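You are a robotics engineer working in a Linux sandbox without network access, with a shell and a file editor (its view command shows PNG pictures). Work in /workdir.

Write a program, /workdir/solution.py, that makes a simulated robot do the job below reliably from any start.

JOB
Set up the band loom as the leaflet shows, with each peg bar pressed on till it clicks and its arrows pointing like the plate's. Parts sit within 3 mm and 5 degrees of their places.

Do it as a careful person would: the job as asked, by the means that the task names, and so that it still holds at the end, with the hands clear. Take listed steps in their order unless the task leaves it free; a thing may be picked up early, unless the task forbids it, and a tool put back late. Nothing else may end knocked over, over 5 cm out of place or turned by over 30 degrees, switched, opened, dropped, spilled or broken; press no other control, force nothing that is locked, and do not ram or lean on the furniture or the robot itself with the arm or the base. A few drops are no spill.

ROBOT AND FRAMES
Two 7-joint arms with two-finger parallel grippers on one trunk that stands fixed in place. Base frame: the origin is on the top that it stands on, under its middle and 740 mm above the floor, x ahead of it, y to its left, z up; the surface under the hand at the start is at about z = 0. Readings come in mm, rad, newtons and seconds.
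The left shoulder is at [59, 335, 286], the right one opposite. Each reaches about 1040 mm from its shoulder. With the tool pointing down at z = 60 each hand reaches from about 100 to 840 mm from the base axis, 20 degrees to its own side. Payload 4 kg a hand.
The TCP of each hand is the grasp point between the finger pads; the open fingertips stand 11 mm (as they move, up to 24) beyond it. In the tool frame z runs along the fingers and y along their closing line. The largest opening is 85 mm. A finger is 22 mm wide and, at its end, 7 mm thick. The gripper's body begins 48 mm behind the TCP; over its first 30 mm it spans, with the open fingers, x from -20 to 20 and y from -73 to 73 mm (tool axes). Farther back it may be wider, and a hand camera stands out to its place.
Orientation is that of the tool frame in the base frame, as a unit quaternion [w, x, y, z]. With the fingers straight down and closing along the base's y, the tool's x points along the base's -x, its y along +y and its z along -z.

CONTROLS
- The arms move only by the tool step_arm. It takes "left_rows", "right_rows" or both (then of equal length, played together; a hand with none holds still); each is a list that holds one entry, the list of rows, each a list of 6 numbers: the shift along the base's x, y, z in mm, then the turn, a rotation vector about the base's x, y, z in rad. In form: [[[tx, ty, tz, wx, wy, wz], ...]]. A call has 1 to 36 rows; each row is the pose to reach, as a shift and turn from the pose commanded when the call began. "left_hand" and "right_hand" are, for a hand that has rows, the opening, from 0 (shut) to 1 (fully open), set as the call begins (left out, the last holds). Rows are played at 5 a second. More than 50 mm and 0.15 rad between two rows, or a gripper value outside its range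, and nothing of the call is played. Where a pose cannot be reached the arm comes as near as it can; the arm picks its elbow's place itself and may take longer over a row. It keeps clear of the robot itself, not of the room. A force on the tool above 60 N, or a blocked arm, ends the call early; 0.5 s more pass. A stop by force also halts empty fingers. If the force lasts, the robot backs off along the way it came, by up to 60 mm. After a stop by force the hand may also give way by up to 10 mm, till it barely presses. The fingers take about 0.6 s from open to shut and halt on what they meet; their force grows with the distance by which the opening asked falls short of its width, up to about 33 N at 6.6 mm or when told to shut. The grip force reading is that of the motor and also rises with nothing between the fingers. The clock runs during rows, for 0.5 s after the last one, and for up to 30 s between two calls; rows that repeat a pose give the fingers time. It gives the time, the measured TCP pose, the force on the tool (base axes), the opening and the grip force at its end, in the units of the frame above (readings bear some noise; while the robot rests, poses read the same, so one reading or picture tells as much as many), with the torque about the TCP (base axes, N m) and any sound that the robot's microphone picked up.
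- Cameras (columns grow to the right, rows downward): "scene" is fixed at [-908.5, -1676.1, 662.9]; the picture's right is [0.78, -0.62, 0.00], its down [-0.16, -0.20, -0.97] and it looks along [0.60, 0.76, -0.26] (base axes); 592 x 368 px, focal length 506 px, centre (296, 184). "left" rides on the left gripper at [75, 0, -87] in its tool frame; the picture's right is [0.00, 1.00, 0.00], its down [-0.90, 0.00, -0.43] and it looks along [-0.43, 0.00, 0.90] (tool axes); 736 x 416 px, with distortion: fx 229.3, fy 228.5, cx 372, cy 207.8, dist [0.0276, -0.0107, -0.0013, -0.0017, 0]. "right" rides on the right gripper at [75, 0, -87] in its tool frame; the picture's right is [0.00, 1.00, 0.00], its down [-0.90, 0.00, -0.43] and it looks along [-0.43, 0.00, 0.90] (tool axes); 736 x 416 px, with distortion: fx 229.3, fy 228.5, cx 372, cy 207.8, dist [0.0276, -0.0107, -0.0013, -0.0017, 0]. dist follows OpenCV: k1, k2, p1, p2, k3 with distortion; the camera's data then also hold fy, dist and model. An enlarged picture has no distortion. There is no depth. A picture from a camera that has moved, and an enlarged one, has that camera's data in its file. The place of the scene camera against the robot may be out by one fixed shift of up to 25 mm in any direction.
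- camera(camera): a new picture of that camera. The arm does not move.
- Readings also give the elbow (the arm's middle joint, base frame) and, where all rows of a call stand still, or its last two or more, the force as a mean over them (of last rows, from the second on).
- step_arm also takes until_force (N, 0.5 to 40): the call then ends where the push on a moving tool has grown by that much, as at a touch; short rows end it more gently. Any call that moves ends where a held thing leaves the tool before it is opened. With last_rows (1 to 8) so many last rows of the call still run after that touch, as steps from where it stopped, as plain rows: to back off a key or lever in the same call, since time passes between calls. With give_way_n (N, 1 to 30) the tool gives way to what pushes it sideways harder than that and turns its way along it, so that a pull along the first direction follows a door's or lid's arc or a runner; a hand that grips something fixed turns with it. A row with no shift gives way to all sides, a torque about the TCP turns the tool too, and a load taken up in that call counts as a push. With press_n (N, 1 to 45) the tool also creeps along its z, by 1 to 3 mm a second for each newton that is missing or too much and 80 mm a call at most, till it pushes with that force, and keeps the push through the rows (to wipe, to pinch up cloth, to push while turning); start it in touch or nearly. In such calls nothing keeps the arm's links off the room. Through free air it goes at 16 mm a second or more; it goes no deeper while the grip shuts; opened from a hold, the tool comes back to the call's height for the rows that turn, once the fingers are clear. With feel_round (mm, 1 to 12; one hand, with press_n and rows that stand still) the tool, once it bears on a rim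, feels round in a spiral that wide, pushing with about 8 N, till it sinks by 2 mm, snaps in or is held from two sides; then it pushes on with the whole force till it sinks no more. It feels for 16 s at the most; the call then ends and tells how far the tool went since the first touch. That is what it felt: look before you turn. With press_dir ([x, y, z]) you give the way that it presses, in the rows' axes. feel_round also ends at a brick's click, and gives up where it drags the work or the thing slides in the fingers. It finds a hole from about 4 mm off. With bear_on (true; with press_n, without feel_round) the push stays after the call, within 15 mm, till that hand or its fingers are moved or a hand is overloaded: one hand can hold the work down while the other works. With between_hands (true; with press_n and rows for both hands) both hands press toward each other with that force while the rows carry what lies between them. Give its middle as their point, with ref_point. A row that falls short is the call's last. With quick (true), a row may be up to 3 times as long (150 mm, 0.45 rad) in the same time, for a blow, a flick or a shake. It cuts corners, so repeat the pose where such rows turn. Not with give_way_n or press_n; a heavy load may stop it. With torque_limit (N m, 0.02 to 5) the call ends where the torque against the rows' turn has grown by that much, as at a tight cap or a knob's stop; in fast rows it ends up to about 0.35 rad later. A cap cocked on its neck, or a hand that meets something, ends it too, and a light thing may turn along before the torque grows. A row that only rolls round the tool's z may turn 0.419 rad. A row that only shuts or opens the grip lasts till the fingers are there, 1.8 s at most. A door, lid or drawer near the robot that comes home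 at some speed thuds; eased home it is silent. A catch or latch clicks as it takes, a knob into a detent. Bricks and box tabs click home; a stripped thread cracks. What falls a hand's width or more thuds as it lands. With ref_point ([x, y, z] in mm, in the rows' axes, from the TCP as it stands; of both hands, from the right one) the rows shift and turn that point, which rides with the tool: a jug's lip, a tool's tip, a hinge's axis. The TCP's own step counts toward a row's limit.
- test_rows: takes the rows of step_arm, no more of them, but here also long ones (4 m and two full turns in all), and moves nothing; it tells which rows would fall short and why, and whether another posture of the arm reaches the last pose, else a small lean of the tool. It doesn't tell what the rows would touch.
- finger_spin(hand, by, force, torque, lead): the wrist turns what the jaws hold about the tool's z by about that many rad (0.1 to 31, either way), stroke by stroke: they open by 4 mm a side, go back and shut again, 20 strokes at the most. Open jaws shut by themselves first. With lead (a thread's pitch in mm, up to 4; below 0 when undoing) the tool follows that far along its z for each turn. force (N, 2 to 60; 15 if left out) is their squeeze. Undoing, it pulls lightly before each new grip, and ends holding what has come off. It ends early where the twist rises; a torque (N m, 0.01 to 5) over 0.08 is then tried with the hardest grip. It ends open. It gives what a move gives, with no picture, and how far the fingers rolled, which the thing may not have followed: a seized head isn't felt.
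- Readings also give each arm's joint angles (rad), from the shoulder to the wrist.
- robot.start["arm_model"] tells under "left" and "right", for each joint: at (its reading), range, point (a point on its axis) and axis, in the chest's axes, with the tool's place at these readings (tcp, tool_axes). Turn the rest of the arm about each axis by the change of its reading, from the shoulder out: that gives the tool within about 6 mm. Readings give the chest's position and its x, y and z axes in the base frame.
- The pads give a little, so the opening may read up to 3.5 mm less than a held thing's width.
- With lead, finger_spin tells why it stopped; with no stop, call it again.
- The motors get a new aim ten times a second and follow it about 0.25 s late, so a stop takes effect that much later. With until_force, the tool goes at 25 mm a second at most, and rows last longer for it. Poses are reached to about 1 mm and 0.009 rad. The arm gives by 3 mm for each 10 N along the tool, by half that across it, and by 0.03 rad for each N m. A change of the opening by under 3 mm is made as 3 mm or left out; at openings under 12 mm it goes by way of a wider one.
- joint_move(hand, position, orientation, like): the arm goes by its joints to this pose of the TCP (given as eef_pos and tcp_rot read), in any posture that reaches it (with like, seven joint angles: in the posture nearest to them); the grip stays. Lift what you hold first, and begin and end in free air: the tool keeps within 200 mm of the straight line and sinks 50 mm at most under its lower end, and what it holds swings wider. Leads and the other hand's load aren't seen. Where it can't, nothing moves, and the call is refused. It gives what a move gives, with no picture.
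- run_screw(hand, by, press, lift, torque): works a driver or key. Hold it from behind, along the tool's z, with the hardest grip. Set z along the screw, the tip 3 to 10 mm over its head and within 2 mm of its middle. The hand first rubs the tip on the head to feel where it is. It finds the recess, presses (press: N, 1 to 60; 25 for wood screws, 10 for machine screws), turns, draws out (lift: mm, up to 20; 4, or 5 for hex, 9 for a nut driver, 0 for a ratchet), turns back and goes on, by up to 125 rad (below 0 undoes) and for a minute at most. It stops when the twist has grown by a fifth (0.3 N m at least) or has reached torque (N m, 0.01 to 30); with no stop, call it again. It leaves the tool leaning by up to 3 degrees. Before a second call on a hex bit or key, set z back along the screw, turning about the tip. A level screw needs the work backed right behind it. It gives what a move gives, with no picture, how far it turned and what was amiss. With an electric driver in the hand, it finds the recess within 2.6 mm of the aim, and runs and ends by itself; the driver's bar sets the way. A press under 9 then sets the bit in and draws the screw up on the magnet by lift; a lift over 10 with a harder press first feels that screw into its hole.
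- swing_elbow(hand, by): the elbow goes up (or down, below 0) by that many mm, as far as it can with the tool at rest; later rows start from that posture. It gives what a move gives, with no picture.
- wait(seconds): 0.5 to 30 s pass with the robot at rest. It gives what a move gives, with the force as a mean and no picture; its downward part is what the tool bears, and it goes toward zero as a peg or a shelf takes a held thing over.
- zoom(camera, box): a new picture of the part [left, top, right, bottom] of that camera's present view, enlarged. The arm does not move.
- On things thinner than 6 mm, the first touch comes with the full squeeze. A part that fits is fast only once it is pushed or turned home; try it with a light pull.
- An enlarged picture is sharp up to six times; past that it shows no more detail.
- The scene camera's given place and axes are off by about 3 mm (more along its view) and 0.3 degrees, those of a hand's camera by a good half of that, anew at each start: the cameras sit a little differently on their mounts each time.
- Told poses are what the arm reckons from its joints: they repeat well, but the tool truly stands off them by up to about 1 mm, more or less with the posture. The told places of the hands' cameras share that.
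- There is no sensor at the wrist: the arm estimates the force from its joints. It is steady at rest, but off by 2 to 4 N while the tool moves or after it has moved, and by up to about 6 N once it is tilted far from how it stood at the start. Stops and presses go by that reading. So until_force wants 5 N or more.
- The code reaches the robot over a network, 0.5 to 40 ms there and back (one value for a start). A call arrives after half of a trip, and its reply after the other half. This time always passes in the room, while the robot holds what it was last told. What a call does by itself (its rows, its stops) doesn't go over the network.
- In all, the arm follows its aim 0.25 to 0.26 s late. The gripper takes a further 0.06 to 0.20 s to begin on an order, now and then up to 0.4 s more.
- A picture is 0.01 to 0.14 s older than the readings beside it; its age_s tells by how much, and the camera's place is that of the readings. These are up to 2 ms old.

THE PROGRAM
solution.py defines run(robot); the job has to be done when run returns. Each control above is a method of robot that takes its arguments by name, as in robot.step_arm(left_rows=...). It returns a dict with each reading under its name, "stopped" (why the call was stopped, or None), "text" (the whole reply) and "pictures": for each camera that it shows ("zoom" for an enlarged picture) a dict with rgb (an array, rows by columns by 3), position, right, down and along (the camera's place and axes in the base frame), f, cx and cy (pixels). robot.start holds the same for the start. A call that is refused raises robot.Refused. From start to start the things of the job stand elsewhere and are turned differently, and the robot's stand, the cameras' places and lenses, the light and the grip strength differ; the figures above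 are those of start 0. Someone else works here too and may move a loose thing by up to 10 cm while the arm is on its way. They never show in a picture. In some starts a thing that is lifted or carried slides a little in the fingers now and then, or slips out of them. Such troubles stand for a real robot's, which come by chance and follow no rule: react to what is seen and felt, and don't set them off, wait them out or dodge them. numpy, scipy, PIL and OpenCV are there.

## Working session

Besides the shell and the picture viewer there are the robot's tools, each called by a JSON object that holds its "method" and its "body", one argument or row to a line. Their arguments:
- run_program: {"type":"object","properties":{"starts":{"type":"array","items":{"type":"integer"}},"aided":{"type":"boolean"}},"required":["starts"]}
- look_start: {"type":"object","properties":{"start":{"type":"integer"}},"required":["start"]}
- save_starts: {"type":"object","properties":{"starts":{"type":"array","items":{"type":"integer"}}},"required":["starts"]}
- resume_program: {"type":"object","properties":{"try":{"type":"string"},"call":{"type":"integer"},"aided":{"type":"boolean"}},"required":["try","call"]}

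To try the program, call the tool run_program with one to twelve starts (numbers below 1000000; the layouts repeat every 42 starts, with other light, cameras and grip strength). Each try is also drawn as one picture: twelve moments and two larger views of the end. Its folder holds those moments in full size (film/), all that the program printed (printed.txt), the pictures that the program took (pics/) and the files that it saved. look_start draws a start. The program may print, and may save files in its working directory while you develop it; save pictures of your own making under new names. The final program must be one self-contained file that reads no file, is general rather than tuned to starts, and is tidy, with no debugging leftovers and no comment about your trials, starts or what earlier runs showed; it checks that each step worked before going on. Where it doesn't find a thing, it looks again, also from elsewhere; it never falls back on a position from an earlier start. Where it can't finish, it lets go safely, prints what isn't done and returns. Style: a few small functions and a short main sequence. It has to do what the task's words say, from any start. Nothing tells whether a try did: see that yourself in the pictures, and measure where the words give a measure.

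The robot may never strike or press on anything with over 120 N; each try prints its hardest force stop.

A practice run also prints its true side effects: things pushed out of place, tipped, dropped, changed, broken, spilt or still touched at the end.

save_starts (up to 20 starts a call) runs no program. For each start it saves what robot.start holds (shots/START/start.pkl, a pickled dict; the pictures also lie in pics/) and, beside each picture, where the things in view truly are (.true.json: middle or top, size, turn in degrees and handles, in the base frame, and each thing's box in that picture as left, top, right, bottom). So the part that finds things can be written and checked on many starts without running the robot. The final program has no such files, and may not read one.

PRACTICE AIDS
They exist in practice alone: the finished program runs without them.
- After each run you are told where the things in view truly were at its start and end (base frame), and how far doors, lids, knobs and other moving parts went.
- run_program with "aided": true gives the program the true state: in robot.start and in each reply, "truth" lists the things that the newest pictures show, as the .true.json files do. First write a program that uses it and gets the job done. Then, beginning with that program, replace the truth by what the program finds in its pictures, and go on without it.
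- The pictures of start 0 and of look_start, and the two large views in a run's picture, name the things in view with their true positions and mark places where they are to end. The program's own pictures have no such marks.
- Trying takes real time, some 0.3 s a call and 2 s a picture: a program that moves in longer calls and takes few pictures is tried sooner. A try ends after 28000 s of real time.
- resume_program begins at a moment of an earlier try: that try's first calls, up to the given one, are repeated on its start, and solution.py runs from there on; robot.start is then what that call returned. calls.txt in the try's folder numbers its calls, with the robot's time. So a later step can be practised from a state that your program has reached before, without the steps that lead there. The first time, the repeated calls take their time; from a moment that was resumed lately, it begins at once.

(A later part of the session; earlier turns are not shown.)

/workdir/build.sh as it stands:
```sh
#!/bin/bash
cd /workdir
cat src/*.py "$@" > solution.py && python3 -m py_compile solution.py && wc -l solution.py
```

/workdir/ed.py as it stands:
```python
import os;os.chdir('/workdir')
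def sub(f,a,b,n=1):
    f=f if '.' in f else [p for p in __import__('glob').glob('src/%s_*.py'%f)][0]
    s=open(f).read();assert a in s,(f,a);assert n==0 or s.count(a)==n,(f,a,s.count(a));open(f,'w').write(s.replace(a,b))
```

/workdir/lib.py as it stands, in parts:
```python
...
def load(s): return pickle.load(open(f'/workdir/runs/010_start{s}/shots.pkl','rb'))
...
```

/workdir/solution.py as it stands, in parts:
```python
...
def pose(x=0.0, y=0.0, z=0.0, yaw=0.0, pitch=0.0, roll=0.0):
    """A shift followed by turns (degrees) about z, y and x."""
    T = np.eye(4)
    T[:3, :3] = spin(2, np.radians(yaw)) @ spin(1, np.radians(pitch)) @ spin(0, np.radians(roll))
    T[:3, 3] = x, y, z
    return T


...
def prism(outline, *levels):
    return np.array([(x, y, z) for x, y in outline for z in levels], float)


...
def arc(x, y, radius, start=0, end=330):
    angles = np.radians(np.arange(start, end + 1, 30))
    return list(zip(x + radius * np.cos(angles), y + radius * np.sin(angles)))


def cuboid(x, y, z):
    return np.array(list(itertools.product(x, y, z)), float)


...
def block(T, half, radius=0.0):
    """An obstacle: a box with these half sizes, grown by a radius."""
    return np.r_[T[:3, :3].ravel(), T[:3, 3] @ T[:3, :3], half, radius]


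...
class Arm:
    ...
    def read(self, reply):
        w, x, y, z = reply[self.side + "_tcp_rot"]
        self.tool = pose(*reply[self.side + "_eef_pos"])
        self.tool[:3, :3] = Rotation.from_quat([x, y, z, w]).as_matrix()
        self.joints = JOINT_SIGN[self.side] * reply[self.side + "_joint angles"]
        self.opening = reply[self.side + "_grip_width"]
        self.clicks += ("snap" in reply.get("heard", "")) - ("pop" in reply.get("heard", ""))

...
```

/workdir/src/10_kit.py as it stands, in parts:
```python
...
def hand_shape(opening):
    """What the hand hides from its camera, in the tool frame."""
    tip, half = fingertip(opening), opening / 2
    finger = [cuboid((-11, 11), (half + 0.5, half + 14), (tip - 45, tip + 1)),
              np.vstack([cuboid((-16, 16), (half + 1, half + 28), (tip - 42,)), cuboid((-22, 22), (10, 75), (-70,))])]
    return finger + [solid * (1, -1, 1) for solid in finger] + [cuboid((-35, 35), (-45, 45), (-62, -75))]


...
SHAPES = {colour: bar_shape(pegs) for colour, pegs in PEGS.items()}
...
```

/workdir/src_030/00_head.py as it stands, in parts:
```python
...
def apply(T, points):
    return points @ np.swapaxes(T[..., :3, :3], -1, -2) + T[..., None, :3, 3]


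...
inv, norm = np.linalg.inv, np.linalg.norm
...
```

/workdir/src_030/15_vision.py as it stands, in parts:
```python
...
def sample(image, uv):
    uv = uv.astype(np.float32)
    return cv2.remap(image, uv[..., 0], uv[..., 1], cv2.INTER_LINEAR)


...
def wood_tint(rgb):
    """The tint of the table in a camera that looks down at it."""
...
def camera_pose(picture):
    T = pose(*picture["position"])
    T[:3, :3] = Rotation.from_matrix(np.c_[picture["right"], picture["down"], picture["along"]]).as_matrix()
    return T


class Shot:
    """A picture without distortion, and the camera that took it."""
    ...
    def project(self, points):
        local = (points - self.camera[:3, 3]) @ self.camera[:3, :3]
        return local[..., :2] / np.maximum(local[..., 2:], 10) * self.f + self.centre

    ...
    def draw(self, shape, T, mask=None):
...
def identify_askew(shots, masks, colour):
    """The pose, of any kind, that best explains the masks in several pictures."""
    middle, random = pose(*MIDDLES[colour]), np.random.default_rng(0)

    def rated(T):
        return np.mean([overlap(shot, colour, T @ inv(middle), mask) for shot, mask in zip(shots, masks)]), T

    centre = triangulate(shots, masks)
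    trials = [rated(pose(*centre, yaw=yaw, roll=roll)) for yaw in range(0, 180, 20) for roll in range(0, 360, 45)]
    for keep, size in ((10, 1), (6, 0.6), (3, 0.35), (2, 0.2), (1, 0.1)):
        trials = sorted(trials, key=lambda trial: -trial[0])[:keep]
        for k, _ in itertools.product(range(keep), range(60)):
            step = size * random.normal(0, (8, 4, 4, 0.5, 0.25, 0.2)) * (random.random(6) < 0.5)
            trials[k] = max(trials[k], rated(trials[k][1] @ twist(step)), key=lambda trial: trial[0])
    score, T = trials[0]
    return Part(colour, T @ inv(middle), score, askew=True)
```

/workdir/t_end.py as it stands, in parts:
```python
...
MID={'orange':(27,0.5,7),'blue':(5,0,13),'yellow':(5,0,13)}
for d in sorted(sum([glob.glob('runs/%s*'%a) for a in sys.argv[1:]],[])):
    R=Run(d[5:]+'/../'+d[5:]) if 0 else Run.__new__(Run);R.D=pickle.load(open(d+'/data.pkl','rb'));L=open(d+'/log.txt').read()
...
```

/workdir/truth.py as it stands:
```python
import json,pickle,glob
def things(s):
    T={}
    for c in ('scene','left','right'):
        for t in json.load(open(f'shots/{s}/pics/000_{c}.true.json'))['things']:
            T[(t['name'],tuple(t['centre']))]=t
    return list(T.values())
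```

```bash
cd /workdir && python3 - <<'EOF'
import re
s=open('src/15_vision.py').read();s=s.replace('lambda trial: -trial[0]','lambda rating: -rating[0]').replace('lambda trial: trial[0]','lambda rating: rating[0]').replace('trials','ratings');open('src/15_vision.py','w').write(s)
s=open('src/50_plan.py').read();s=re.sub(r'\btrial\b','imagined',s);open('src/50_plan.py','w').write(s)
EOF
./build.sh && grep -n "trial\|ratings\|imagined" solution.py | cut -c1-150; awk 'length>128{print FILENAME": "FNR": "length}' src/*.py; timeout 300 python3 sim.py 17; cp solution.py final_v1.py
```

```text
1798 solution.py
510:    ratings = [rated(pose(*centre, yaw=yaw, roll=roll)) for yaw in range(0, 180, 20) for roll in range(0, 360, 45)]
512:        ratings = sorted(ratings, key=lambda rating: -rating[0])[:keep]
515:            ratings[k] = max(ratings[k], rated(ratings[k][1] @ twist(step)), key=lambda rating: rating[0])
516:    score, T = ratings[0]
1325:        imagined.plate = plate
1326:        return all(can_reach(arms, imagined, slot, margin) for slot in slots)
1328:    imagined = copy.copy(table)
src/20_kin.py: 122: 136
17 ok w845 l1 t606 jm21 cpu9 ...........S.SD<slide True [ -18.    0. -340.]>DD  
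```

```bash
cd /workdir && sed -n 112,124p src/20_kin.py
```

```text
    distance = np.sqrt((np.maximum(out, 0) ** 2).sum(2)) + np.minimum(out.max(2), 0) - B[:, 15]
    return (distance.min(2) - radii).min(1)


TRUNK = [rod((0, 0, -40), (0, 0, 15), 64), block(pose(-22, 0, 87), (102, 25, 18), 10),
         rod((0, 0, 100), (-165, 0, 720), 35), rod((-165, 0, 720), (-110, 0, 830), 70)]
TRUNK += [rod((60, y, 0), (60, y, 200), 54) for y in (330, -330)]
TRUNK += [rod((60, y, 230), (60, y, 300), 68) for y in (330, -330)]
TABLE = block(pose(z=-50), (3000, 3000, 49))

COLUMNS = [prism(arc(60, y, 52), 0, 330) for y in (330, -330)] + [prism(arc(0, 0, 58), 0, 50), cuboid((-125, 85), (-30, 30), (60, 110))]
```

```bash
cd /workdir && cat > /tmp/e.py <<'EOF'
from ed import sub
sub('20','''TABLE = block(pose(z=-50), (3000, 3000, 49))

COLUMNS = [prism(arc(60, y, 52), 0, 330) for y in (330, -330)] + [prism(arc(0, 0, 58), 0, 50), cuboid((-125, 85), (-30, 30), (60, 110))]
''','''TABLE = block(pose(z=-50), (3000, 3000, 49))
COLUMNS = [prism(arc(60, y, 52), 0, 330) for y in (330, -330)]      # the trunk as the cameras see it
COLUMNS += [prism(arc(0, 0, 58), 0, 50), cuboid((-125, 85), (-30, 30), (60, 110))]
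''')
EOF
PYTHONPATH=. python3 /tmp/e.py; ./build.sh; cp solution.py final_v1.py; timeout 300 python3 sim.py 6
```

```text
1798 solution.py
6 ok w545 l1 t563 jm1 cpu11 .......S.S....SDDSD  
```

{"method": "run_program", "body": {
  "starts": [100,101,102,103,104,105,106,107,108,109,110,111]
}}

```text
start 100: the program ran to its end; ended at 1009 s after 682 calls; force stops 0; side effects: none; picture: runs/033_start100/film.png
truly, at the start (base frame, mm): loom plate middle [375.0, 50.0, 11.0], turned -90.0 degrees; band cup middle [381.0, 447.0, 13.0], turned 1.0 degrees; band cup middle [405.0, -164.0, 13.0], turned -168.0 degrees; band hook middle [193.0, 351.0, 7.0], turned 34.0 degrees; short peg bar middle [466.0, -310.0, 8.0], turned 13.0 degrees; long peg bar middle [337.0, -157.0, 8.0], turned -79.0 degrees; short peg bar middle [120.0, -210.0, 8.0], turned 106.0 degrees; medium peg bar middle [366.0, -282.0, 8.0], turned 65.0 degrees; medium peg bar middle [556.0, -205.0, 8.0], turned 38.0 degrees; medium peg bar middle [419.0, 368.0, 8.0], turned -92.0 degrees; long peg bar middle [243.0, -168.0, 8.0], turned -135.0 degrees; short peg bar middle [298.0, -347.0, 8.0], turned 9.0 degrees; long peg bar middle [352.0, 289.0, 8.0], turned -4.0 degrees; medium peg bar middle [335.0, 340.0, 8.0], turned 10.0 degrees; medium peg bar middle [151.0, 85.0, 8.0], turned 99.0 degrees; medium peg bar middle [140.0, 449.0, 8.0], turned -124.0 degrees
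truly, at the end (base frame, mm): loom plate middle [372.0, 48.0, 11.0], turned -90.0 degrees; band cup middle [384.0, 191.0, 13.0], turned 90.0 degrees; band cup middle [386.0, -94.0, 13.0], turned -90.0 degrees; band hook middle [291.0, 73.0, 19.0], turned -90.0 degrees; short peg bar middle [385.0, 48.0, 22.0], turned -90.0 degrees; long peg bar middle [449.0, 49.0, 22.0], turned -90.0 degrees; short peg bar middle [449.0, -11.0, 22.0], turned -90.0 degrees; medium peg bar middle [353.0, 48.0, 22.0], turned -90.0 degrees; medium peg bar middle [417.0, -11.0, 22.0], turned -90.0 degrees; medium peg bar middle [352.0, 108.0, 22.0], turned -90.0 degrees; long peg bar middle [385.0, -12.0, 22.0], turned -89.0 degrees; short peg bar middle [320.0, 108.0, 22.0], turned -90.0 degrees; long peg bar middle [384.0, 108.0, 22.0], turned -90.0 degrees; medium peg bar middle [417.0, 49.0, 22.0], turned -90.0 degrees; medium peg bar middle [416.0, 109.0, 22.0], turned -90.0 degrees; medium peg bar middle [353.0, -12.0, 22.0], turned -90.0 degrees
Setback: stopped in row 5 (right hand): the held thing left the tool
Setback: stopped in row 5 (right hand): the held thing left the tool
The loom is set up.

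start 101: the program ran to its end; ended at 963 s after 624 calls; force stops 0; side effects: none; picture: runs/033_start101/film.png
truly, at the start (base frame, mm): loom plate middle [320.0, 277.0, 11.0], turned 180.0 degrees; band cup middle [410.0, 454.0, 13.0], turned -76.0 degrees; band cup middle [355.0, -5.0, 13.0], turned 78.0 degrees; short peg bar middle [491.0, -80.0, 8.0], turned -70.0 degrees; long peg bar middle [206.0, 89.0, 8.0], turned -109.0 degrees; short peg bar middle [334.0, -127.0, 8.0], turned -121.0 degrees; medium peg bar middle [389.0, 92.0, 8.0], turned 80.0 degrees; medium peg bar middle [146.0, -37.0, 8.0], turned -49.0 degrees; medium peg bar middle [231.0, 593.0, 8.0], turned 73.0 degrees; long peg bar middle [5.0, 110.0, 8.0], turned 172.0 degrees; short peg bar middle [474.0, -2.0, 8.0], turned -38.0 degrees; long peg bar middle [286.0, 737.0, 8.0], turned -120.0 degrees; medium peg bar middle [216.0, 454.0, 8.0], turned 138.0 degrees; medium peg bar middle [330.0, 448.0, 8.0], turned -44.0 degrees; medium peg bar middle [202.0, 671.0, 8.0], turned -31.0 degrees; short peg bar middle [81.0, 637.0, 8.0], turned 77.0 degrees
truly, at the end (base frame, mm): loom plate middle [304.0, 277.0, 11.0], turned -162.0 degrees; band cup middle [442.0, 309.0, 13.0], turned 19.0 degrees; band cup middle [174.0, 221.0, 13.0], turned -162.0 degrees; band hook middle [305.0, 362.0, 19.0], turned -161.0 degrees; short peg bar middle [271.0, 185.0, 22.0], turned -162.0 degrees; long peg bar middle [328.0, 204.0, 22.0], turned -162.0 degrees; short peg bar middle [308.0, 265.0, 22.0], turned -162.0 degrees; medium peg bar middle [318.0, 234.0, 22.0], turned -162.0 degrees; medium peg bar middle [241.0, 276.0, 22.0], turned -162.0 degrees;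 medium peg bar middle [355.0, 314.0, 22.0], turned -161.0 degrees; long peg bar middle [251.0, 246.0, 22.0], turned -162.0 degrees; short peg bar middle [385.0, 223.0, 22.0], turned -162.0 degrees; long peg bar middle [288.0, 325.0, 22.0], turned -161.0 degrees; medium peg bar middle [261.0, 215.0, 22.0], turned -162.0 degrees; medium peg bar middle [375.0, 253.0, 22.0], turned -162.0 degrees; medium peg bar middle [298.0, 295.0, 22.0], turned -161.0 degrees
Setback: the grip missed
The loom is set up.

start 102: the program ran to its end; ended at 831 s after 585 calls; force stops 0; side effects: none; picture: runs/033_start102/film.png
truly, at the start (base frame, mm): loom plate middle [383.0, 55.0, 11.0], turned -92.0 degrees; band cup middle [305.0, 248.0, 13.0], turned 93.0 degrees; band cup middle [237.0, 23.0, 13.0], turned -86.0 degrees; band hook middle [78.0, -125.0, 7.0], turned 175.0 degrees; short peg bar middle [349.0, -182.0, 8.0], turned 0.0 degrees; long peg bar middle [87.0, 67.0, 8.0], turned 48.0 degrees; medium peg bar middle [277.0, -314.0, 8.0], turned 83.0 degrees; medium peg bar middle [217.0, -194.0, 8.0], turned 177.0 degrees; medium peg bar middle [230.0, 145.0, 8.0], turned -129.0 degrees; long peg bar middle [351.0, -285.0, 8.0], turned 73.0 degrees; short peg bar middle [513.0, -329.0, 8.0], turned 130.0 degrees; long peg bar middle [140.0, 160.0, 8.0], turned 159.0 degrees; medium peg bar middle [442.0, 289.0, 8.0], turned 98.0 degrees; medium peg bar middle [255.0, 470.0, 8.0], turned 24.0 degrees; medium peg bar middle [451.0, 472.0, 8.0], turned -117.0 degrees; short peg bar middle [202.0, 364.0, 8.0], turned -161.0 degrees
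truly, at the end (base frame, mm): loom plate middle [377.0, 53.0, 11.0], turned -92.0 degrees; band cup middle [396.0, 194.0, 13.0], turned 88.0 degrees; band cup middle [384.0, -89.0, 13.0], turned -92.0 degrees; band hook middle [297.0, 81.0, 19.0], turned -92.0 degrees; short peg bar middle [456.0, 110.0, 22.0], turned -92.0 degrees; long peg bar middle [326.0, 55.0, 22.0], turned -92.0 degrees; short peg bar middle [323.0, -5.0, 22.0], turned -92.0 degrees; medium peg bar middle [360.0, 114.0, 22.0], turned -92.0 degrees; medium peg bar middle [419.0, -9.0, 22.0], turned -92.0 degrees; medium peg bar middle [424.0, 111.0, 22.0], turned -92.0 degrees; long peg bar middle [387.0, -7.0, 22.0], turned -92.0 degrees; short peg bar middle [390.0, 53.0, 22.0], turned -93.0 degrees; long peg bar middle [454.0, 50.0, 22.0], turned -93.0 degrees; medium peg bar middle [422.0, 51.0, 22.0], turned -92.0 degrees; medium peg bar middle [355.0, -6.0, 22.0], turned -92.0 degrees; medium peg bar middle [358.0, 54.0, 22.0], turned -92.0 degrees
The loom is set up.

start 103: the program ran to its end; ended at 959 s after 667 calls; force stops 0; side effects: none; picture: runs/033_start103/film.png
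truly, at the start (base frame, mm): loom plate middle [352.0, 127.0, 11.0], turned -85.0 degrees; band cup middle [360.0, 424.0, 13.0], turned 59.0 degrees; band cup middle [232.0, -153.0, 13.0], turned -170.0 degrees; band hook middle [203.0, 190.0, 7.0], turned -90.0 degrees; short peg bar middle [432.0, -75.0, 8.0], turned 94.0 degrees; long peg bar middle [131.0, 89.0, 8.0], turned -123.0 degrees; short peg bar middle [520.0, -269.0, 8.0], turned 4.0 degrees; medium peg bar middle [356.0, -100.0, 8.0], turned -144.0 degrees; medium peg bar middle [318.0, -231.0, 8.0], turned 162.0 degrees; medium peg bar middle [172.0, 348.0, 8.0], turned -7.0 degrees; long peg bar middle [98.0, -28.0, 8.0], turned -39.0 degrees; short peg bar middle [251.0, -43.0, 8.0], turned 165.0 degrees; long peg bar middle [455.0, 414.0, 8.0], turned -137.0 degrees; medium peg bar middle [310.0, 600.0, 8.0], turned -115.0 degrees; medium peg bar middle [225.0, 568.0, 8.0], turned -26.0 degrees; medium peg bar middle [201.0, 463.0, 8.0], turned -83.0 degrees
truly, at the end (base frame, mm): loom plate middle [347.0, 127.0, 11.0], turned -85.0 degrees; band cup middle [349.0, 269.0, 13.0], turned 94.0 degrees; band cup middle [372.0, -13.0, 13.0], turned -85.0 degrees; band hook middle [265.0, 145.0, 19.0], turned -85.0 degrees; short peg bar middle [360.0, 128.0, 22.0], turned -85.0 degrees; long peg bar middle [355.0, 188.0, 22.0], turned -85.0 degrees; short peg bar middle [301.0, 63.0, 22.0], turned -85.0 degrees; medium peg bar middle [387.0, 191.0, 22.0], turned -85.0 degrees; medium peg bar middle [392.0, 131.0, 22.0], turned -85.0 degrees; medium peg bar middle [397.0, 71.0, 22.0], turned -85.0 degrees; long peg bar middle [424.0, 134.0, 22.0], turned -85.0 degrees; short peg bar middle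 [419.0, 194.0, 22.0], turned -85.0 degrees; long peg bar middle [365.0, 69.0, 22.0], turned -85.0 degrees; medium peg bar middle [333.0, 66.0, 22.0], turned -85.0 degrees; medium peg bar middle [328.0, 126.0, 22.0], turned -85.0 degrees; medium peg bar middle [323.0, 185.0, 22.0], turned -85.0 degrees
The loom is set up.

start 104: the program ran to its end; ended at 921 s after 630 calls; force stops 0; side effects: none; picture: runs/033_start104/film.png
truly, at the start (base frame, mm): loom plate middle [388.0, -55.0, 11.0], turned -92.0 degrees; band cup middle [409.0, 245.0, 13.0], turned -145.0 degrees; band cup middle [420.0, -294.0, 13.0], turned -54.0 degrees; band hook middle [136.0, -204.0, 7.0], turned -70.0 degrees; short peg bar middle [352.0, -445.0, 8.0], turned 0.0 degrees; long peg bar middle [312.0, -317.0, 8.0], turned 6.0 degrees; short peg bar middle [179.0, -336.0, 8.0], turned -157.0 degrees; medium peg bar middle [270.0, -386.0, 8.0], turned 110.0 degrees; medium peg bar middle [350.0, -381.0, 8.0], turned -40.0 degrees; medium peg bar middle [459.0, 356.0, 8.0], turned 91.0 degrees; long peg bar middle [226.0, -20.0, 8.0], turned 151.0 degrees; short peg bar middle [445.0, -406.0, 8.0], turned -66.0 degrees; long peg bar middle [109.0, -51.0, 8.0], turned -104.0 degrees; medium peg bar middle [301.0, 264.0, 8.0], turned 112.0 degrees; medium peg bar middle [507.0, 264.0, 8.0], turned -63.0 degrees; medium peg bar middle [87.0, 172.0, 8.0], turned 31.0 degrees
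truly, at the end (base frame, mm): loom plate middle [386.0, -56.0, 11.0], turned -92.0 degrees; band cup middle [404.0, 86.0, 13.0], turned 88.0 degrees; band cup middle [393.0, -198.0, 13.0], turned -92.0 degrees; band hook middle [306.0, -28.0, 19.0], turned -92.0 degrees; short peg bar middle [337.0, 6.0, 22.0], turned -93.0 degrees; long peg bar middle [401.0, 4.0, 22.0], turned -92.0 degrees; short peg bar middle [332.0, -114.0, 22.0], turned -92.0 degrees; medium peg bar middle [369.0, 5.0, 22.0], turned -92.0 degrees; medium peg bar middle [433.0, 2.0, 22.0], turned -92.0 degrees; medium peg bar middle [364.0, -115.0, 22.0], turned -92.0 degrees; long peg bar middle [463.0, -59.0, 22.0], turned -92.0 degrees; short peg bar middle [399.0, -56.0, 22.0], turned -92.0 degrees; long peg bar middle [335.0, -54.0, 22.0], turned -92.0 degrees; medium peg bar middle [431.0, -58.0, 22.0], turned -92.0 degrees; medium peg bar middle [428.0, -118.0, 22.0], turned -92.0 degrees; medium peg bar middle [367.0, -55.0, 22.0], turned -93.0 degrees
Setback: the part is not where it was
Setback: the part has slid in the fingers
The loom is set up.

start 105: the program ran to its end; ended at 888 s after 589 calls; force stops 0; side effects: none; picture: runs/033_start105/film.png
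truly, at the start (base frame, mm): loom plate middle [348.0, -89.0, 11.0], turned 90.0 degrees; band cup middle [649.0, 264.0, 13.0], turned -174.0 degrees; band cup middle [469.0, -424.0, 13.0], turned 35.0 degrees; band hook middle [287.0, 221.0, 7.0], turned -112.0 degrees; short peg bar middle [478.0, -290.0, 8.0], turned 68.0 degrees; long peg bar middle [494.0, -174.0, 8.0], turned 124.0 degrees; short peg bar middle [175.0, -328.0, 8.0], turned -117.0 degrees; medium peg bar middle [367.0, -441.0, 8.0], turned -148.0 degrees; medium peg bar middle [285.0, -267.0, 8.0], turned -67.0 degrees; medium peg bar middle [442.0, 402.0, 8.0], turned 120.0 degrees; short peg bar middle [393.0, -335.0, 8.0], turned -145.0 degrees; long peg bar middle [208.0, -138.0, 8.0], turned 82.0 degrees; medium peg bar middle [182.0, 126.0, 8.0], turned -84.0 degrees; medium peg bar middle [365.0, 161.0, 8.0], turned 59.0 degrees; medium peg bar middle [365.0, 255.0, 8.0], turned -102.0 degrees; short peg bar middle [329.0, 337.0, 8.0], turned 44.0 degrees
truly, at the end (base frame, mm): loom plate middle [345.0, -86.0, 11.0], turned 89.0 degrees; band cup middle [330.0, -228.0, 13.0], turned -91.0 degrees; band cup middle [333.0, 55.0, 13.0], turned 89.0 degrees; band hook middle [425.0, -112.0, 19.0], turned 89.0 degrees; short peg bar middle [267.0, -145.0, 22.0], turned 90.0 degrees; long peg bar middle [331.0, -146.0, 22.0], turned 89.0 degrees; short peg bar middle [396.0, -27.0, 22.0], turned 89.0 degrees; medium peg bar middle [364.0, -86.0, 22.0], turned 89.0 degrees; medium peg bar middle [299.0, -146.0, 22.0], turned 89.0 degrees; medium peg bar middle [364.0, -26.0, 22.0], turned 89.0 degrees; long peg bar middle [396.0, -87.0, 22.0], turned 89.0 degrees; short peg bar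 middle [268.0, -25.0, 22.0], turned 89.0 degrees; long peg bar middle [268.0, -85.0, 22.0], turned 89.0 degrees; medium peg bar middle [300.0, -26.0, 22.0], turned 89.0 degrees; medium peg bar middle [300.0, -86.0, 22.0], turned 89.0 degrees; medium peg bar middle [363.0, -146.0, 22.0], turned 89.0 degrees
The loom is set up.

start 106: the program ran to its end; ended at 1010 s after 680 calls; force stops 0; side effects: none; picture: runs/033_start106/film.png
truly, at the start (base frame, mm): loom plate middle [373.0, -46.0, 11.0], turned -88.0 degrees; band cup middle [469.0, 139.0, 13.0], turned -49.0 degrees; band cup middle [549.0, -343.0, 13.0], turned -173.0 degrees; band hook middle [242.0, -80.0, 7.0], turned -93.0 degrees; long peg bar middle [260.0, -253.0, 8.0], turned -122.0 degrees; short peg bar middle [430.0, -228.0, 8.0], turned -13.0 degrees; medium peg bar middle [141.0, -89.0, 8.0], turned -175.0 degrees; medium peg bar middle [418.0, -420.0, 8.0], turned -124.0 degrees; medium peg bar middle [351.0, 193.0, 8.0], turned -93.0 degrees; long peg bar middle [90.0, -223.0, 8.0], turned 42.0 degrees; short peg bar middle [170.0, -331.0, 8.0], turned -32.0 degrees; long peg bar middle [211.0, 116.0, 8.0], turned -94.0 degrees; medium peg bar middle [253.0, 269.0, 8.0], turned 166.0 degrees; medium peg bar middle [413.0, 237.0, 8.0], turned 152.0 degrees; medium peg bar middle [159.0, 281.0, 8.0], turned -71.0 degrees; short peg bar middle [371.0, 116.0, 8.0], turned -180.0 degrees
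truly, at the end (base frame, mm): loom plate middle [365.0, -49.0, 11.0], turned -88.0 degrees; band cup middle [374.0, 93.0, 13.0], turned 92.0 degrees; band cup middle [383.0, -191.0, 13.0], turned -88.0 degrees; band hook middle [284.0, -26.0, 19.0], turned -88.0 degrees; short peg bar middle [313.0, 9.0, 22.0], turned -88.0 degrees; long peg bar middle [377.0, 11.0, 22.0], turned -88.0 degrees; short peg bar middle [444.0, -107.0, 22.0], turned -88.0 degrees; medium peg bar middle [409.0, 12.0, 22.0], turned -88.0 degrees; medium peg bar middle [346.0, -50.0, 22.0], turned -89.0 degrees; medium peg bar middle [410.0, -48.0, 22.0], turned -89.0 degrees; long peg bar middle [314.0, -51.0, 22.0], turned -89.0 degrees; short peg bar middle [316.0, -111.0, 22.0], turned -88.0 degrees; long peg bar middle [442.0, -47.0, 22.0], turned -88.0 degrees; medium peg bar middle [345.0, 10.0, 22.0], turned -88.0 degrees; medium peg bar middle [412.0, -108.0, 22.0], turned -88.0 degrees; medium peg bar middle [348.0, -110.0, 22.0], turned -89.0 degrees
Setback: stopped in row 12 (left hand): the held thing left the tool
Setback: the grip missed
Setback: stopped in row 9 (left hand): the held thing left the tool
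Setback: the part does not go in
Setback: the part has slid in the fingers
The loom is set up.

start 107: the program ran to its end; ended at 902 s after 610 calls; force stops 0; side effects: none; picture: runs/033_start107/film.png
truly, at the start (base frame, mm): loom plate middle [309.0, 135.0, 11.0], turned -89.0 degrees; band cup middle [538.0, 406.0, 13.0], turned -13.0 degrees; band cup middle [472.0, -209.0, 13.0], turned -97.0 degrees; band hook middle [181.0, 383.0, 7.0], turned 1.0 degrees; short peg bar middle [312.0, -129.0, 8.0], turned -96.0 degrees; long peg bar middle [37.0, -169.0, 8.0], turned 166.0 degrees; short peg bar middle [419.0, -30.0, 8.0], turned -68.0 degrees; medium peg bar middle [453.0, 79.0, 8.0], turned -87.0 degrees; medium peg bar middle [469.0, 498.0, 8.0], turned -100.0 degrees; long peg bar middle [270.0, -247.0, 8.0], turned 157.0 degrees; short peg bar middle [191.0, -118.0, 8.0], turned -29.0 degrees; long peg bar middle [267.0, 539.0, 8.0], turned -109.0 degrees; medium peg bar middle [379.0, 507.0, 8.0], turned 133.0 degrees; medium peg bar middle [350.0, 407.0, 8.0], turned 175.0 degrees; long peg bar middle [191.0, 491.0, 8.0], turned -112.0 degrees; leaflet middle [584.0, 95.0, 133.0], turned -90.0 degrees
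truly, at the end (base frame, mm): loom plate middle [307.0, 135.0, 11.0], turned -89.0 degrees; band cup middle [318.0, 277.0, 13.0], turned 92.0 degrees; band cup middle [322.0, -7.0, 13.0], turned -89.0 degrees; band hook middle [226.0, 160.0, 19.0], turned -89.0 degrees; short peg bar middle [385.0, 76.0, 22.0], turned -89.0 degrees; long peg bar middle [321.0, 75.0, 22.0], turned -89.0 degrees; short peg bar middle [383.0, 196.0, 22.0], turned -90.0 degrees; medium peg bar middle [289.0, 74.0, 22.0], turned -89.0 degrees; medium peg bar middle [351.0, 195.0, 22.0], turned -89.0 degrees; medium peg bar middle [288.0, 134.0, 22.0], turned -89.0 degrees; long peg bar middle [384.0, 136.0, 22.0], turned -89.0 degrees; short peg bar middle [320.0, 135.0, 22.0], turned -89.0 degrees; long peg bar middle [319.0, 195.0, 22.0], turned -89.0 degrees; medium peg bar middle [287.0, 194.0, 22.0], turned -89.0 degrees; medium peg bar middle [352.0, 135.0, 22.0], turned -89.0 degrees; medium peg bar middle [353.0, 75.0, 22.0], turned -89.0 degrees
The loom is set up.

start 108: the program ran to its end; ended at 930 s after 631 calls; force stops 0; side effects: none; picture: runs/033_start108/film.png
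truly, at the start (base frame, mm): loom plate middle [369.0, -42.0, 11.0], turned -94.0 degrees; band cup middle [565.0, 209.0, 13.0], turned -82.0 degrees; band cup middle [454.0, -331.0, 13.0], turned -5.0 degrees; band hook middle [220.0, -197.0, 7.0], turned 86.0 degrees; short peg bar middle [490.0, -244.0, 8.0], turned -99.0 degrees; long peg bar middle [504.0, -162.0, 8.0], turned 85.0 degrees; short peg bar middle [339.0, -448.0, 8.0], turned -78.0 degrees; medium peg bar middle [228.0, -366.0, 8.0], turned -124.0 degrees; medium peg bar middle [340.0, -222.0, 8.0], turned -133.0 degrees; medium peg bar middle [164.0, 26.0, 8.0], turned -12.0 degrees; long peg bar middle [113.0, -147.0, 8.0], turned 142.0 degrees; short peg bar middle [368.0, -341.0, 8.0], turned -70.0 degrees; long peg bar middle [309.0, 212.0, 8.0], turned 69.0 degrees; medium peg bar middle [174.0, 267.0, 8.0], turned 156.0 degrees; medium peg bar middle [487.0, 171.0, 8.0], turned 16.0 degrees; short peg bar middle [226.0, 146.0, 8.0], turned 166.0 degrees
truly, at the end (base frame, mm): loom plate middle [364.0, -43.0, 11.0], turned -94.0 degrees; band cup middle [386.0, 97.0, 13.0], turned 86.0 degrees; band cup middle [369.0, -185.0, 13.0], turned -93.0 degrees; band hook middle [285.0, -13.0, 19.0], turned -94.0 degrees; short peg bar middle [444.0, 12.0, 22.0], turned -93.0 degrees; long peg bar middle [313.0, -40.0, 22.0], turned -94.0 degrees; short peg bar middle [317.0, 20.0, 22.0], turned -93.0 degrees; medium peg bar middle [345.0, -42.0, 22.0], turned -93.0 degrees; medium peg bar middle [409.0, -46.0, 22.0], turned -93.0 degrees; medium peg bar middle [349.0, 18.0, 22.0], turned -94.0 degrees; long peg bar middle [381.0, 16.0, 22.0], turned -94.0 degrees; short peg bar middle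 [377.0, -44.0, 22.0], turned -93.0 degrees; long peg bar middle [441.0, -48.0, 22.0], turned -94.0 degrees; medium peg bar middle [341.0, -102.0, 22.0], turned -94.0 degrees; medium peg bar middle [413.0, 14.0, 22.0], turned -94.0 degrees; medium peg bar middle [405.0, -106.0, 22.0], turned -93.0 degrees
Setback: the part is not where it was
Setback: the part is not where it was
The loom is set up.

start 109: the program ran to its end; ended at 989 s after 652 calls; force stops 0; side effects: none; picture: runs/033_start109/film.png
truly, at the start (base frame, mm): loom plate middle [379.0, 18.0, 11.0], turned 73.0 degrees; band cup middle [465.0, 222.0, 13.0], turned -148.0 degrees; band cup middle [430.0, -223.0, 13.0], turned 149.0 degrees; band hook middle [124.0, 53.0, 7.0], turned -70.0 degrees; short peg bar middle [508.0, -197.0, 8.0], turned -18.0 degrees; long peg bar middle [174.0, -175.0, 8.0], turned -41.0 degrees; short peg bar middle [287.0, -349.0, 8.0], turned -129.0 degrees; medium peg bar middle [358.0, -333.0, 8.0], turned -26.0 degrees; medium peg bar middle [538.0, -286.0, 8.0], turned -140.0 degrees; medium peg bar middle [593.0, 377.0, 8.0], turned 51.0 degrees; long peg bar middle [286.0, -214.0, 8.0], turned 66.0 degrees; short peg bar middle [182.0, -292.0, 8.0], turned -68.0 degrees; long peg bar middle [373.0, 508.0, 8.0], turned 26.0 degrees; medium peg bar middle [173.0, 197.0, 8.0], turned -71.0 degrees; medium peg bar middle [393.0, 330.0, 8.0], turned -5.0 degrees; medium peg bar middle [266.0, 330.0, 8.0], turned -137.0 degrees
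truly, at the end (base frame, mm): loom plate middle [375.0, 18.0, 11.0], turned 73.0 degrees; band cup middle [323.0, -114.0, 13.0], turned -106.0 degrees; band cup middle [402.0, 158.0, 13.0], turned 73.0 degrees; band hook middle [445.0, -29.0, 19.0], turned 74.0 degrees; short peg bar middle [318.0, 97.0, 22.0], turned 73.0 degrees; long peg bar middle [379.0, 79.0, 22.0], turned 73.0 degrees; short peg bar middle [362.0, 22.0, 22.0], turned 74.0 degrees; medium peg bar middle [376.0, -45.0, 22.0], turned 73.0 degrees; medium peg bar middle [349.0, 88.0, 22.0], turned 73.0 degrees; medium peg bar middle [410.0, 70.0, 22.0], turned 74.0 degrees; long peg bar middle [301.0, 40.0, 22.0], turned 74.0 degrees; short peg bar middle [441.0, 61.0, 22.0], turned 74.0 degrees; long peg bar middle [345.0, -36.0, 22.0], turned 73.0 degrees; medium peg bar middle [314.0, -27.0, 22.0], turned 73.0 degrees; medium peg bar middle [332.0, 31.0, 22.0], turned 73.0 degrees; medium peg bar middle [393.0, 12.0, 22.0], turned 73.0 degrees
Setback: the part is not where it was
The loom is set up.

start 110: the program ran to its end; ended at 927 s after 647 calls; force stops 0; side effects: none; picture: runs/033_start110/film.png
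truly, at the start (base frame, mm): loom plate middle [386.0, 33.0, 11.0], turned -86.0 degrees; band cup middle [568.0, 356.0, 13.0], turned -168.0 degrees; band cup middle [273.0, -335.0, 13.0], turned 138.0 degrees; band hook middle [243.0, 51.0, 7.0], turned 91.0 degrees; short peg bar middle [438.0, -150.0, 8.0], turned 5.0 degrees; long peg bar middle [360.0, -244.0, 8.0], turned -9.0 degrees; short peg bar middle [207.0, -132.0, 8.0], turned 66.0 degrees; medium peg bar middle [115.0, 14.0, 8.0], turned 18.0 degrees; medium peg bar middle [242.0, -213.0, 8.0], turned 65.0 degrees; medium peg bar middle [297.0, 485.0, 8.0], turned -12.0 degrees; long peg bar middle [415.0, -337.0, 8.0], turned 2.0 degrees; short peg bar middle [449.0, -212.0, 8.0], turned -1.0 degrees; long peg bar middle [162.0, 173.0, 8.0], turned 162.0 degrees; medium peg bar middle [348.0, 348.0, 8.0], turned 76.0 degrees; medium peg bar middle [478.0, 415.0, 8.0], turned -159.0 degrees; medium peg bar middle [165.0, 90.0, 8.0], turned 68.0 degrees
truly, at the end (base frame, mm): loom plate middle [378.0, 34.0, 11.0], turned -86.0 degrees; band cup middle [381.0, 177.0, 13.0], turned 95.0 degrees; band cup middle [401.0, -106.0, 13.0], turned -86.0 degrees; band hook middle [296.0, 55.0, 19.0], turned -86.0 degrees; short peg bar middle [451.0, 100.0, 22.0], turned -86.0 degrees; long peg bar middle [387.0, 95.0, 22.0], turned -86.0 degrees; short peg bar middle [391.0, 35.0, 22.0], turned -86.0 degrees; medium peg bar middle [363.0, -27.0, 22.0], turned -86.0 degrees; medium peg bar middle [419.0, 97.0, 22.0], turned -87.0 degrees; medium peg bar middle [355.0, 93.0, 22.0], turned -86.0 degrees; long peg bar middle [395.0, -25.0, 22.0], turned -86.0 degrees; short peg bar middle [323.0,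 91.0, 22.0], turned -86.0 degrees; long peg bar middle [455.0, 40.0, 22.0], turned -86.0 degrees; medium peg bar middle [423.0, 37.0, 22.0], turned -86.0 degrees; medium peg bar middle [427.0, -22.0, 22.0], turned -86.0 degrees; medium peg bar middle [359.0, 33.0, 22.0], turned -86.0 degrees
Setback: stopped in row 2 (right hand): the held thing left the tool
Setback: stopped in row 6 (right hand): the held thing left the tool
Setback: stopped in row 3 (left hand): the held thing left the tool
The loom is set up.

start 111: the program ran to its end; ended at 1040 s after 664 calls; force stops 0; side effects: none; picture: runs/033_start111/film.png
truly, at the start (base frame, mm): loom plate middle [397.0, 119.0, 11.0], turned -85.0 degrees; band cup middle [503.0, 599.0, 13.0], turned 76.0 degrees; band cup middle [123.0, -178.0, 13.0], turned -4.0 degrees; band hook middle [201.0, 111.0, 7.0], turned 151.0 degrees; short peg bar middle [275.0, -69.0, 8.0], turned 66.0 degrees; long peg bar middle [472.0, -79.0, 8.0], turned 1.0 degrees; short peg bar middle [283.0, -261.0, 8.0], turned 42.0 degrees; medium peg bar middle [420.0, -193.0, 8.0], turned -48.0 degrees; medium peg bar middle [92.0, -3.0, 8.0], turned -80.0 degrees; long peg bar middle [150.0, 208.0, 8.0], turned 68.0 degrees; short peg bar middle [334.0, -115.0, 8.0], turned -78.0 degrees; long peg bar middle [454.0, 385.0, 8.0], turned 95.0 degrees; medium peg bar middle [380.0, 432.0, 8.0], turned -19.0 degrees; medium peg bar middle [278.0, 324.0, 8.0], turned 18.0 degrees; medium peg bar middle [378.0, 314.0, 8.0], turned -176.0 degrees; short peg bar middle [434.0, 518.0, 8.0], turned 19.0 degrees
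truly, at the end (base frame, mm): loom plate middle [392.0, 121.0, 11.0], turned -86.0 degrees; band cup middle [396.0, 262.0, 13.0], turned 94.0 degrees; band cup middle [416.0, -19.0, 13.0], turned -86.0 degrees; band hook middle [310.0, 141.0, 19.0], turned -86.0 degrees; short peg bar middle [465.0, 186.0, 22.0], turned -86.0 degrees; long peg bar middle [469.0, 126.0, 22.0], turned -86.0 degrees; short peg bar middle [346.0, 57.0, 22.0], turned -86.0 degrees; medium peg bar middle [442.0, 64.0, 22.0], turned -86.0 degrees; medium peg bar middle [373.0, 119.0, 22.0], turned -86.0 degrees; medium peg bar middle [378.0, 59.0, 22.0], turned -86.0 degrees; long peg bar middle [401.0, 181.0, 22.0], turned -86.0 degrees; short peg bar middle [473.0, 66.0, 22.0], turned -86.0 degrees; long peg bar middle [410.0, 62.0, 22.0], turned -86.0 degrees; medium peg bar middle [369.0, 179.0, 22.0], turned -86.0 degrees; medium peg bar middle [437.0, 124.0, 22.0], turned -86.0 degrees; medium peg bar middle [433.0, 184.0, 22.0], turned -86.0 degrees
Setback: the part has slid in the fingers
Setback: the part has slid in the fingers
The loom is set up.
```

```bash
cd /workdir; ls runs/033_start100 runs/033_start100/film; ls runs/033_start100/pics | tail -4; python3 -c "
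from PIL import Image
import glob
for f in sorted(glob.glob('runs/033_start100/film/*.png'))[-3:]+['runs/033_start100/film.png']:print(f,Image.open(f).size)"; cat runs/033_start100/printed.txt
```

```text
runs/033_start100:
calls.txt
film
film.png
pics
printed.txt
solution.py

runs/033_start100/film:
00_0s.png
01_41s.png
02_77s.png
03_116s.png
04_171s.png
05_241s.png
06_341s.png
07_474s.png
08_658s.png
09_769s.png
10_899s.png
11_1009s.png
734_right.json
734_right.png
737_left.json
737_left.png
runs/033_start100/film/09_769s.png (640, 400)
runs/033_start100/film/10_899s.png (640, 400)
runs/033_start100/film/11_1009s.png (640, 400)
runs/033_start100/film.png (1280, 1000)
Setback: stopped in row 5 (right hand): the held thing left the tool
Setback: stopped in row 5 (right hand): the held thing left the tool
The loom is set up.
```

View /workdir/runs/033_start106/film.png

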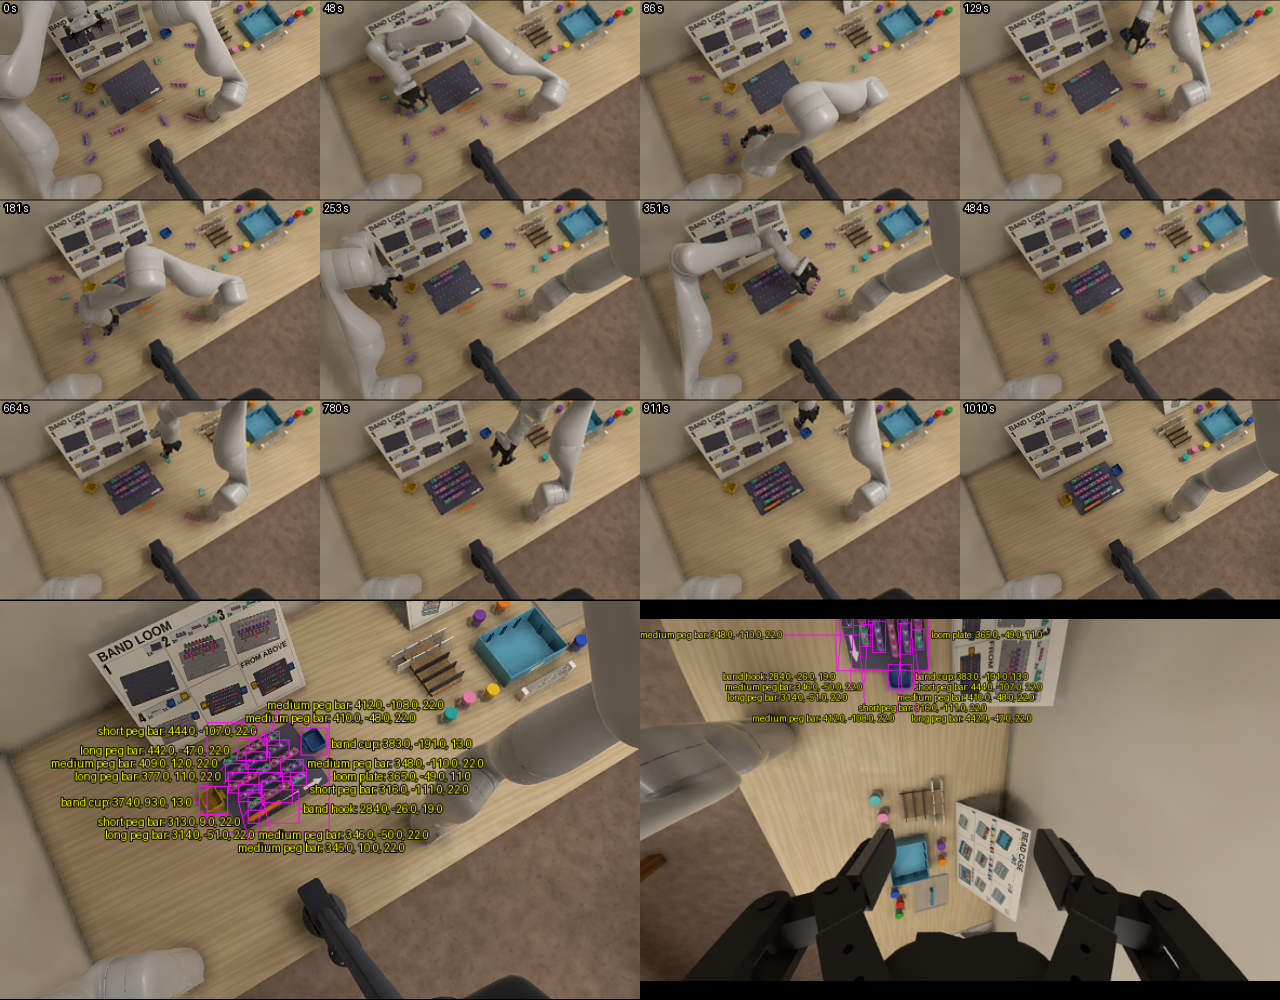

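```bash
cd /workdir && cat > t_fin.py <<'EOF'
"""Rectified views of the finished loom from the last inspection pictures; prints a fit for each slot."""
import sys,glob,json,os,importlib.util
import numpy as np,cv2
from PIL import Image
from final_v1 import *
tiles=[]
for d in sorted(glob.glob('runs/%s*'%sys.argv[1])):
    J=sorted(glob.glob(d+'/pics/*.json'),key=lambda f:int(os.path.basename(f).split('_')[0]))
    J=[j for j in J if 'zoom' not in j and 'scene' not in j]
    shots=[]
    for j in J[-3:]:
        p=json.load(open(j));p['rgb']=np.array(Image.open(j[:-5]+'.png').convert('RGB'));p={k:np.array(v) if isinstance(v,list) else v for k,v in p.items()}
        side='left' if 'left' in j else 'right'
        first=[x for x in J if side in x][1];w=wood_tint(np.array(Image.open(first[:-5]+'.png').convert('RGB')))
        shots.append(Shot(p,camera_pose(p),w))
    x,y,yaw=map(float,dict(a.split(':') for a in sys.argv[2:])[d.split('start')[1]].split(','))
    P=pose(x,y,yaw=yaw)
    G=np.stack(np.meshgrid(np.arange(-180,180,1/1.15),np.arange(110,-110,-1/1.15)),-1);G=np.dstack([G,np.full(G.shape[:2],17.)])
    best=max(shots,key=lambda s:-np.sum(s.draw(hand_shape(85),s.camera@inv(pose(75,0,-87)@np.array([[0,-.9,-.43,0],[1,0,0,0],[0,-.43,.9,0],[0,0,0,1]])))*s.draw(SHAPES['plate'],P)))
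    im=np.ascontiguousarray(sample(best.rgb,best.project(apply(P,G))).clip(0,255));im=(255*(im/max(np.percentile(im,99),1)).clip(0,1)**.8).astype(np.uint8)
    cv2.putText(im,d.split('start')[1],(3,16),0,.6,(0,0,0),2);tiles.append(im)
while len(tiles)%3:tiles.append(tiles[0]*0)
Image.fromarray(np.vstack([np.hstack(tiles[i:i+3]) for i in range(0,len(tiles),3)])).save('v/fin_%s.png'%sys.argv[1])
EOF
python3 t_fin.py 033 100:372,48,-90 101:304,277,-162 102:377,53,-92 103:347,127,-85 104:386,-56,-92 105:345,-86,89 106:365,-49,-88 107:307,135,-89 108:364,-43,-94 109:375,18,73 110:378,34,-86 111:392,121,-86
```

```text
(no output)
```

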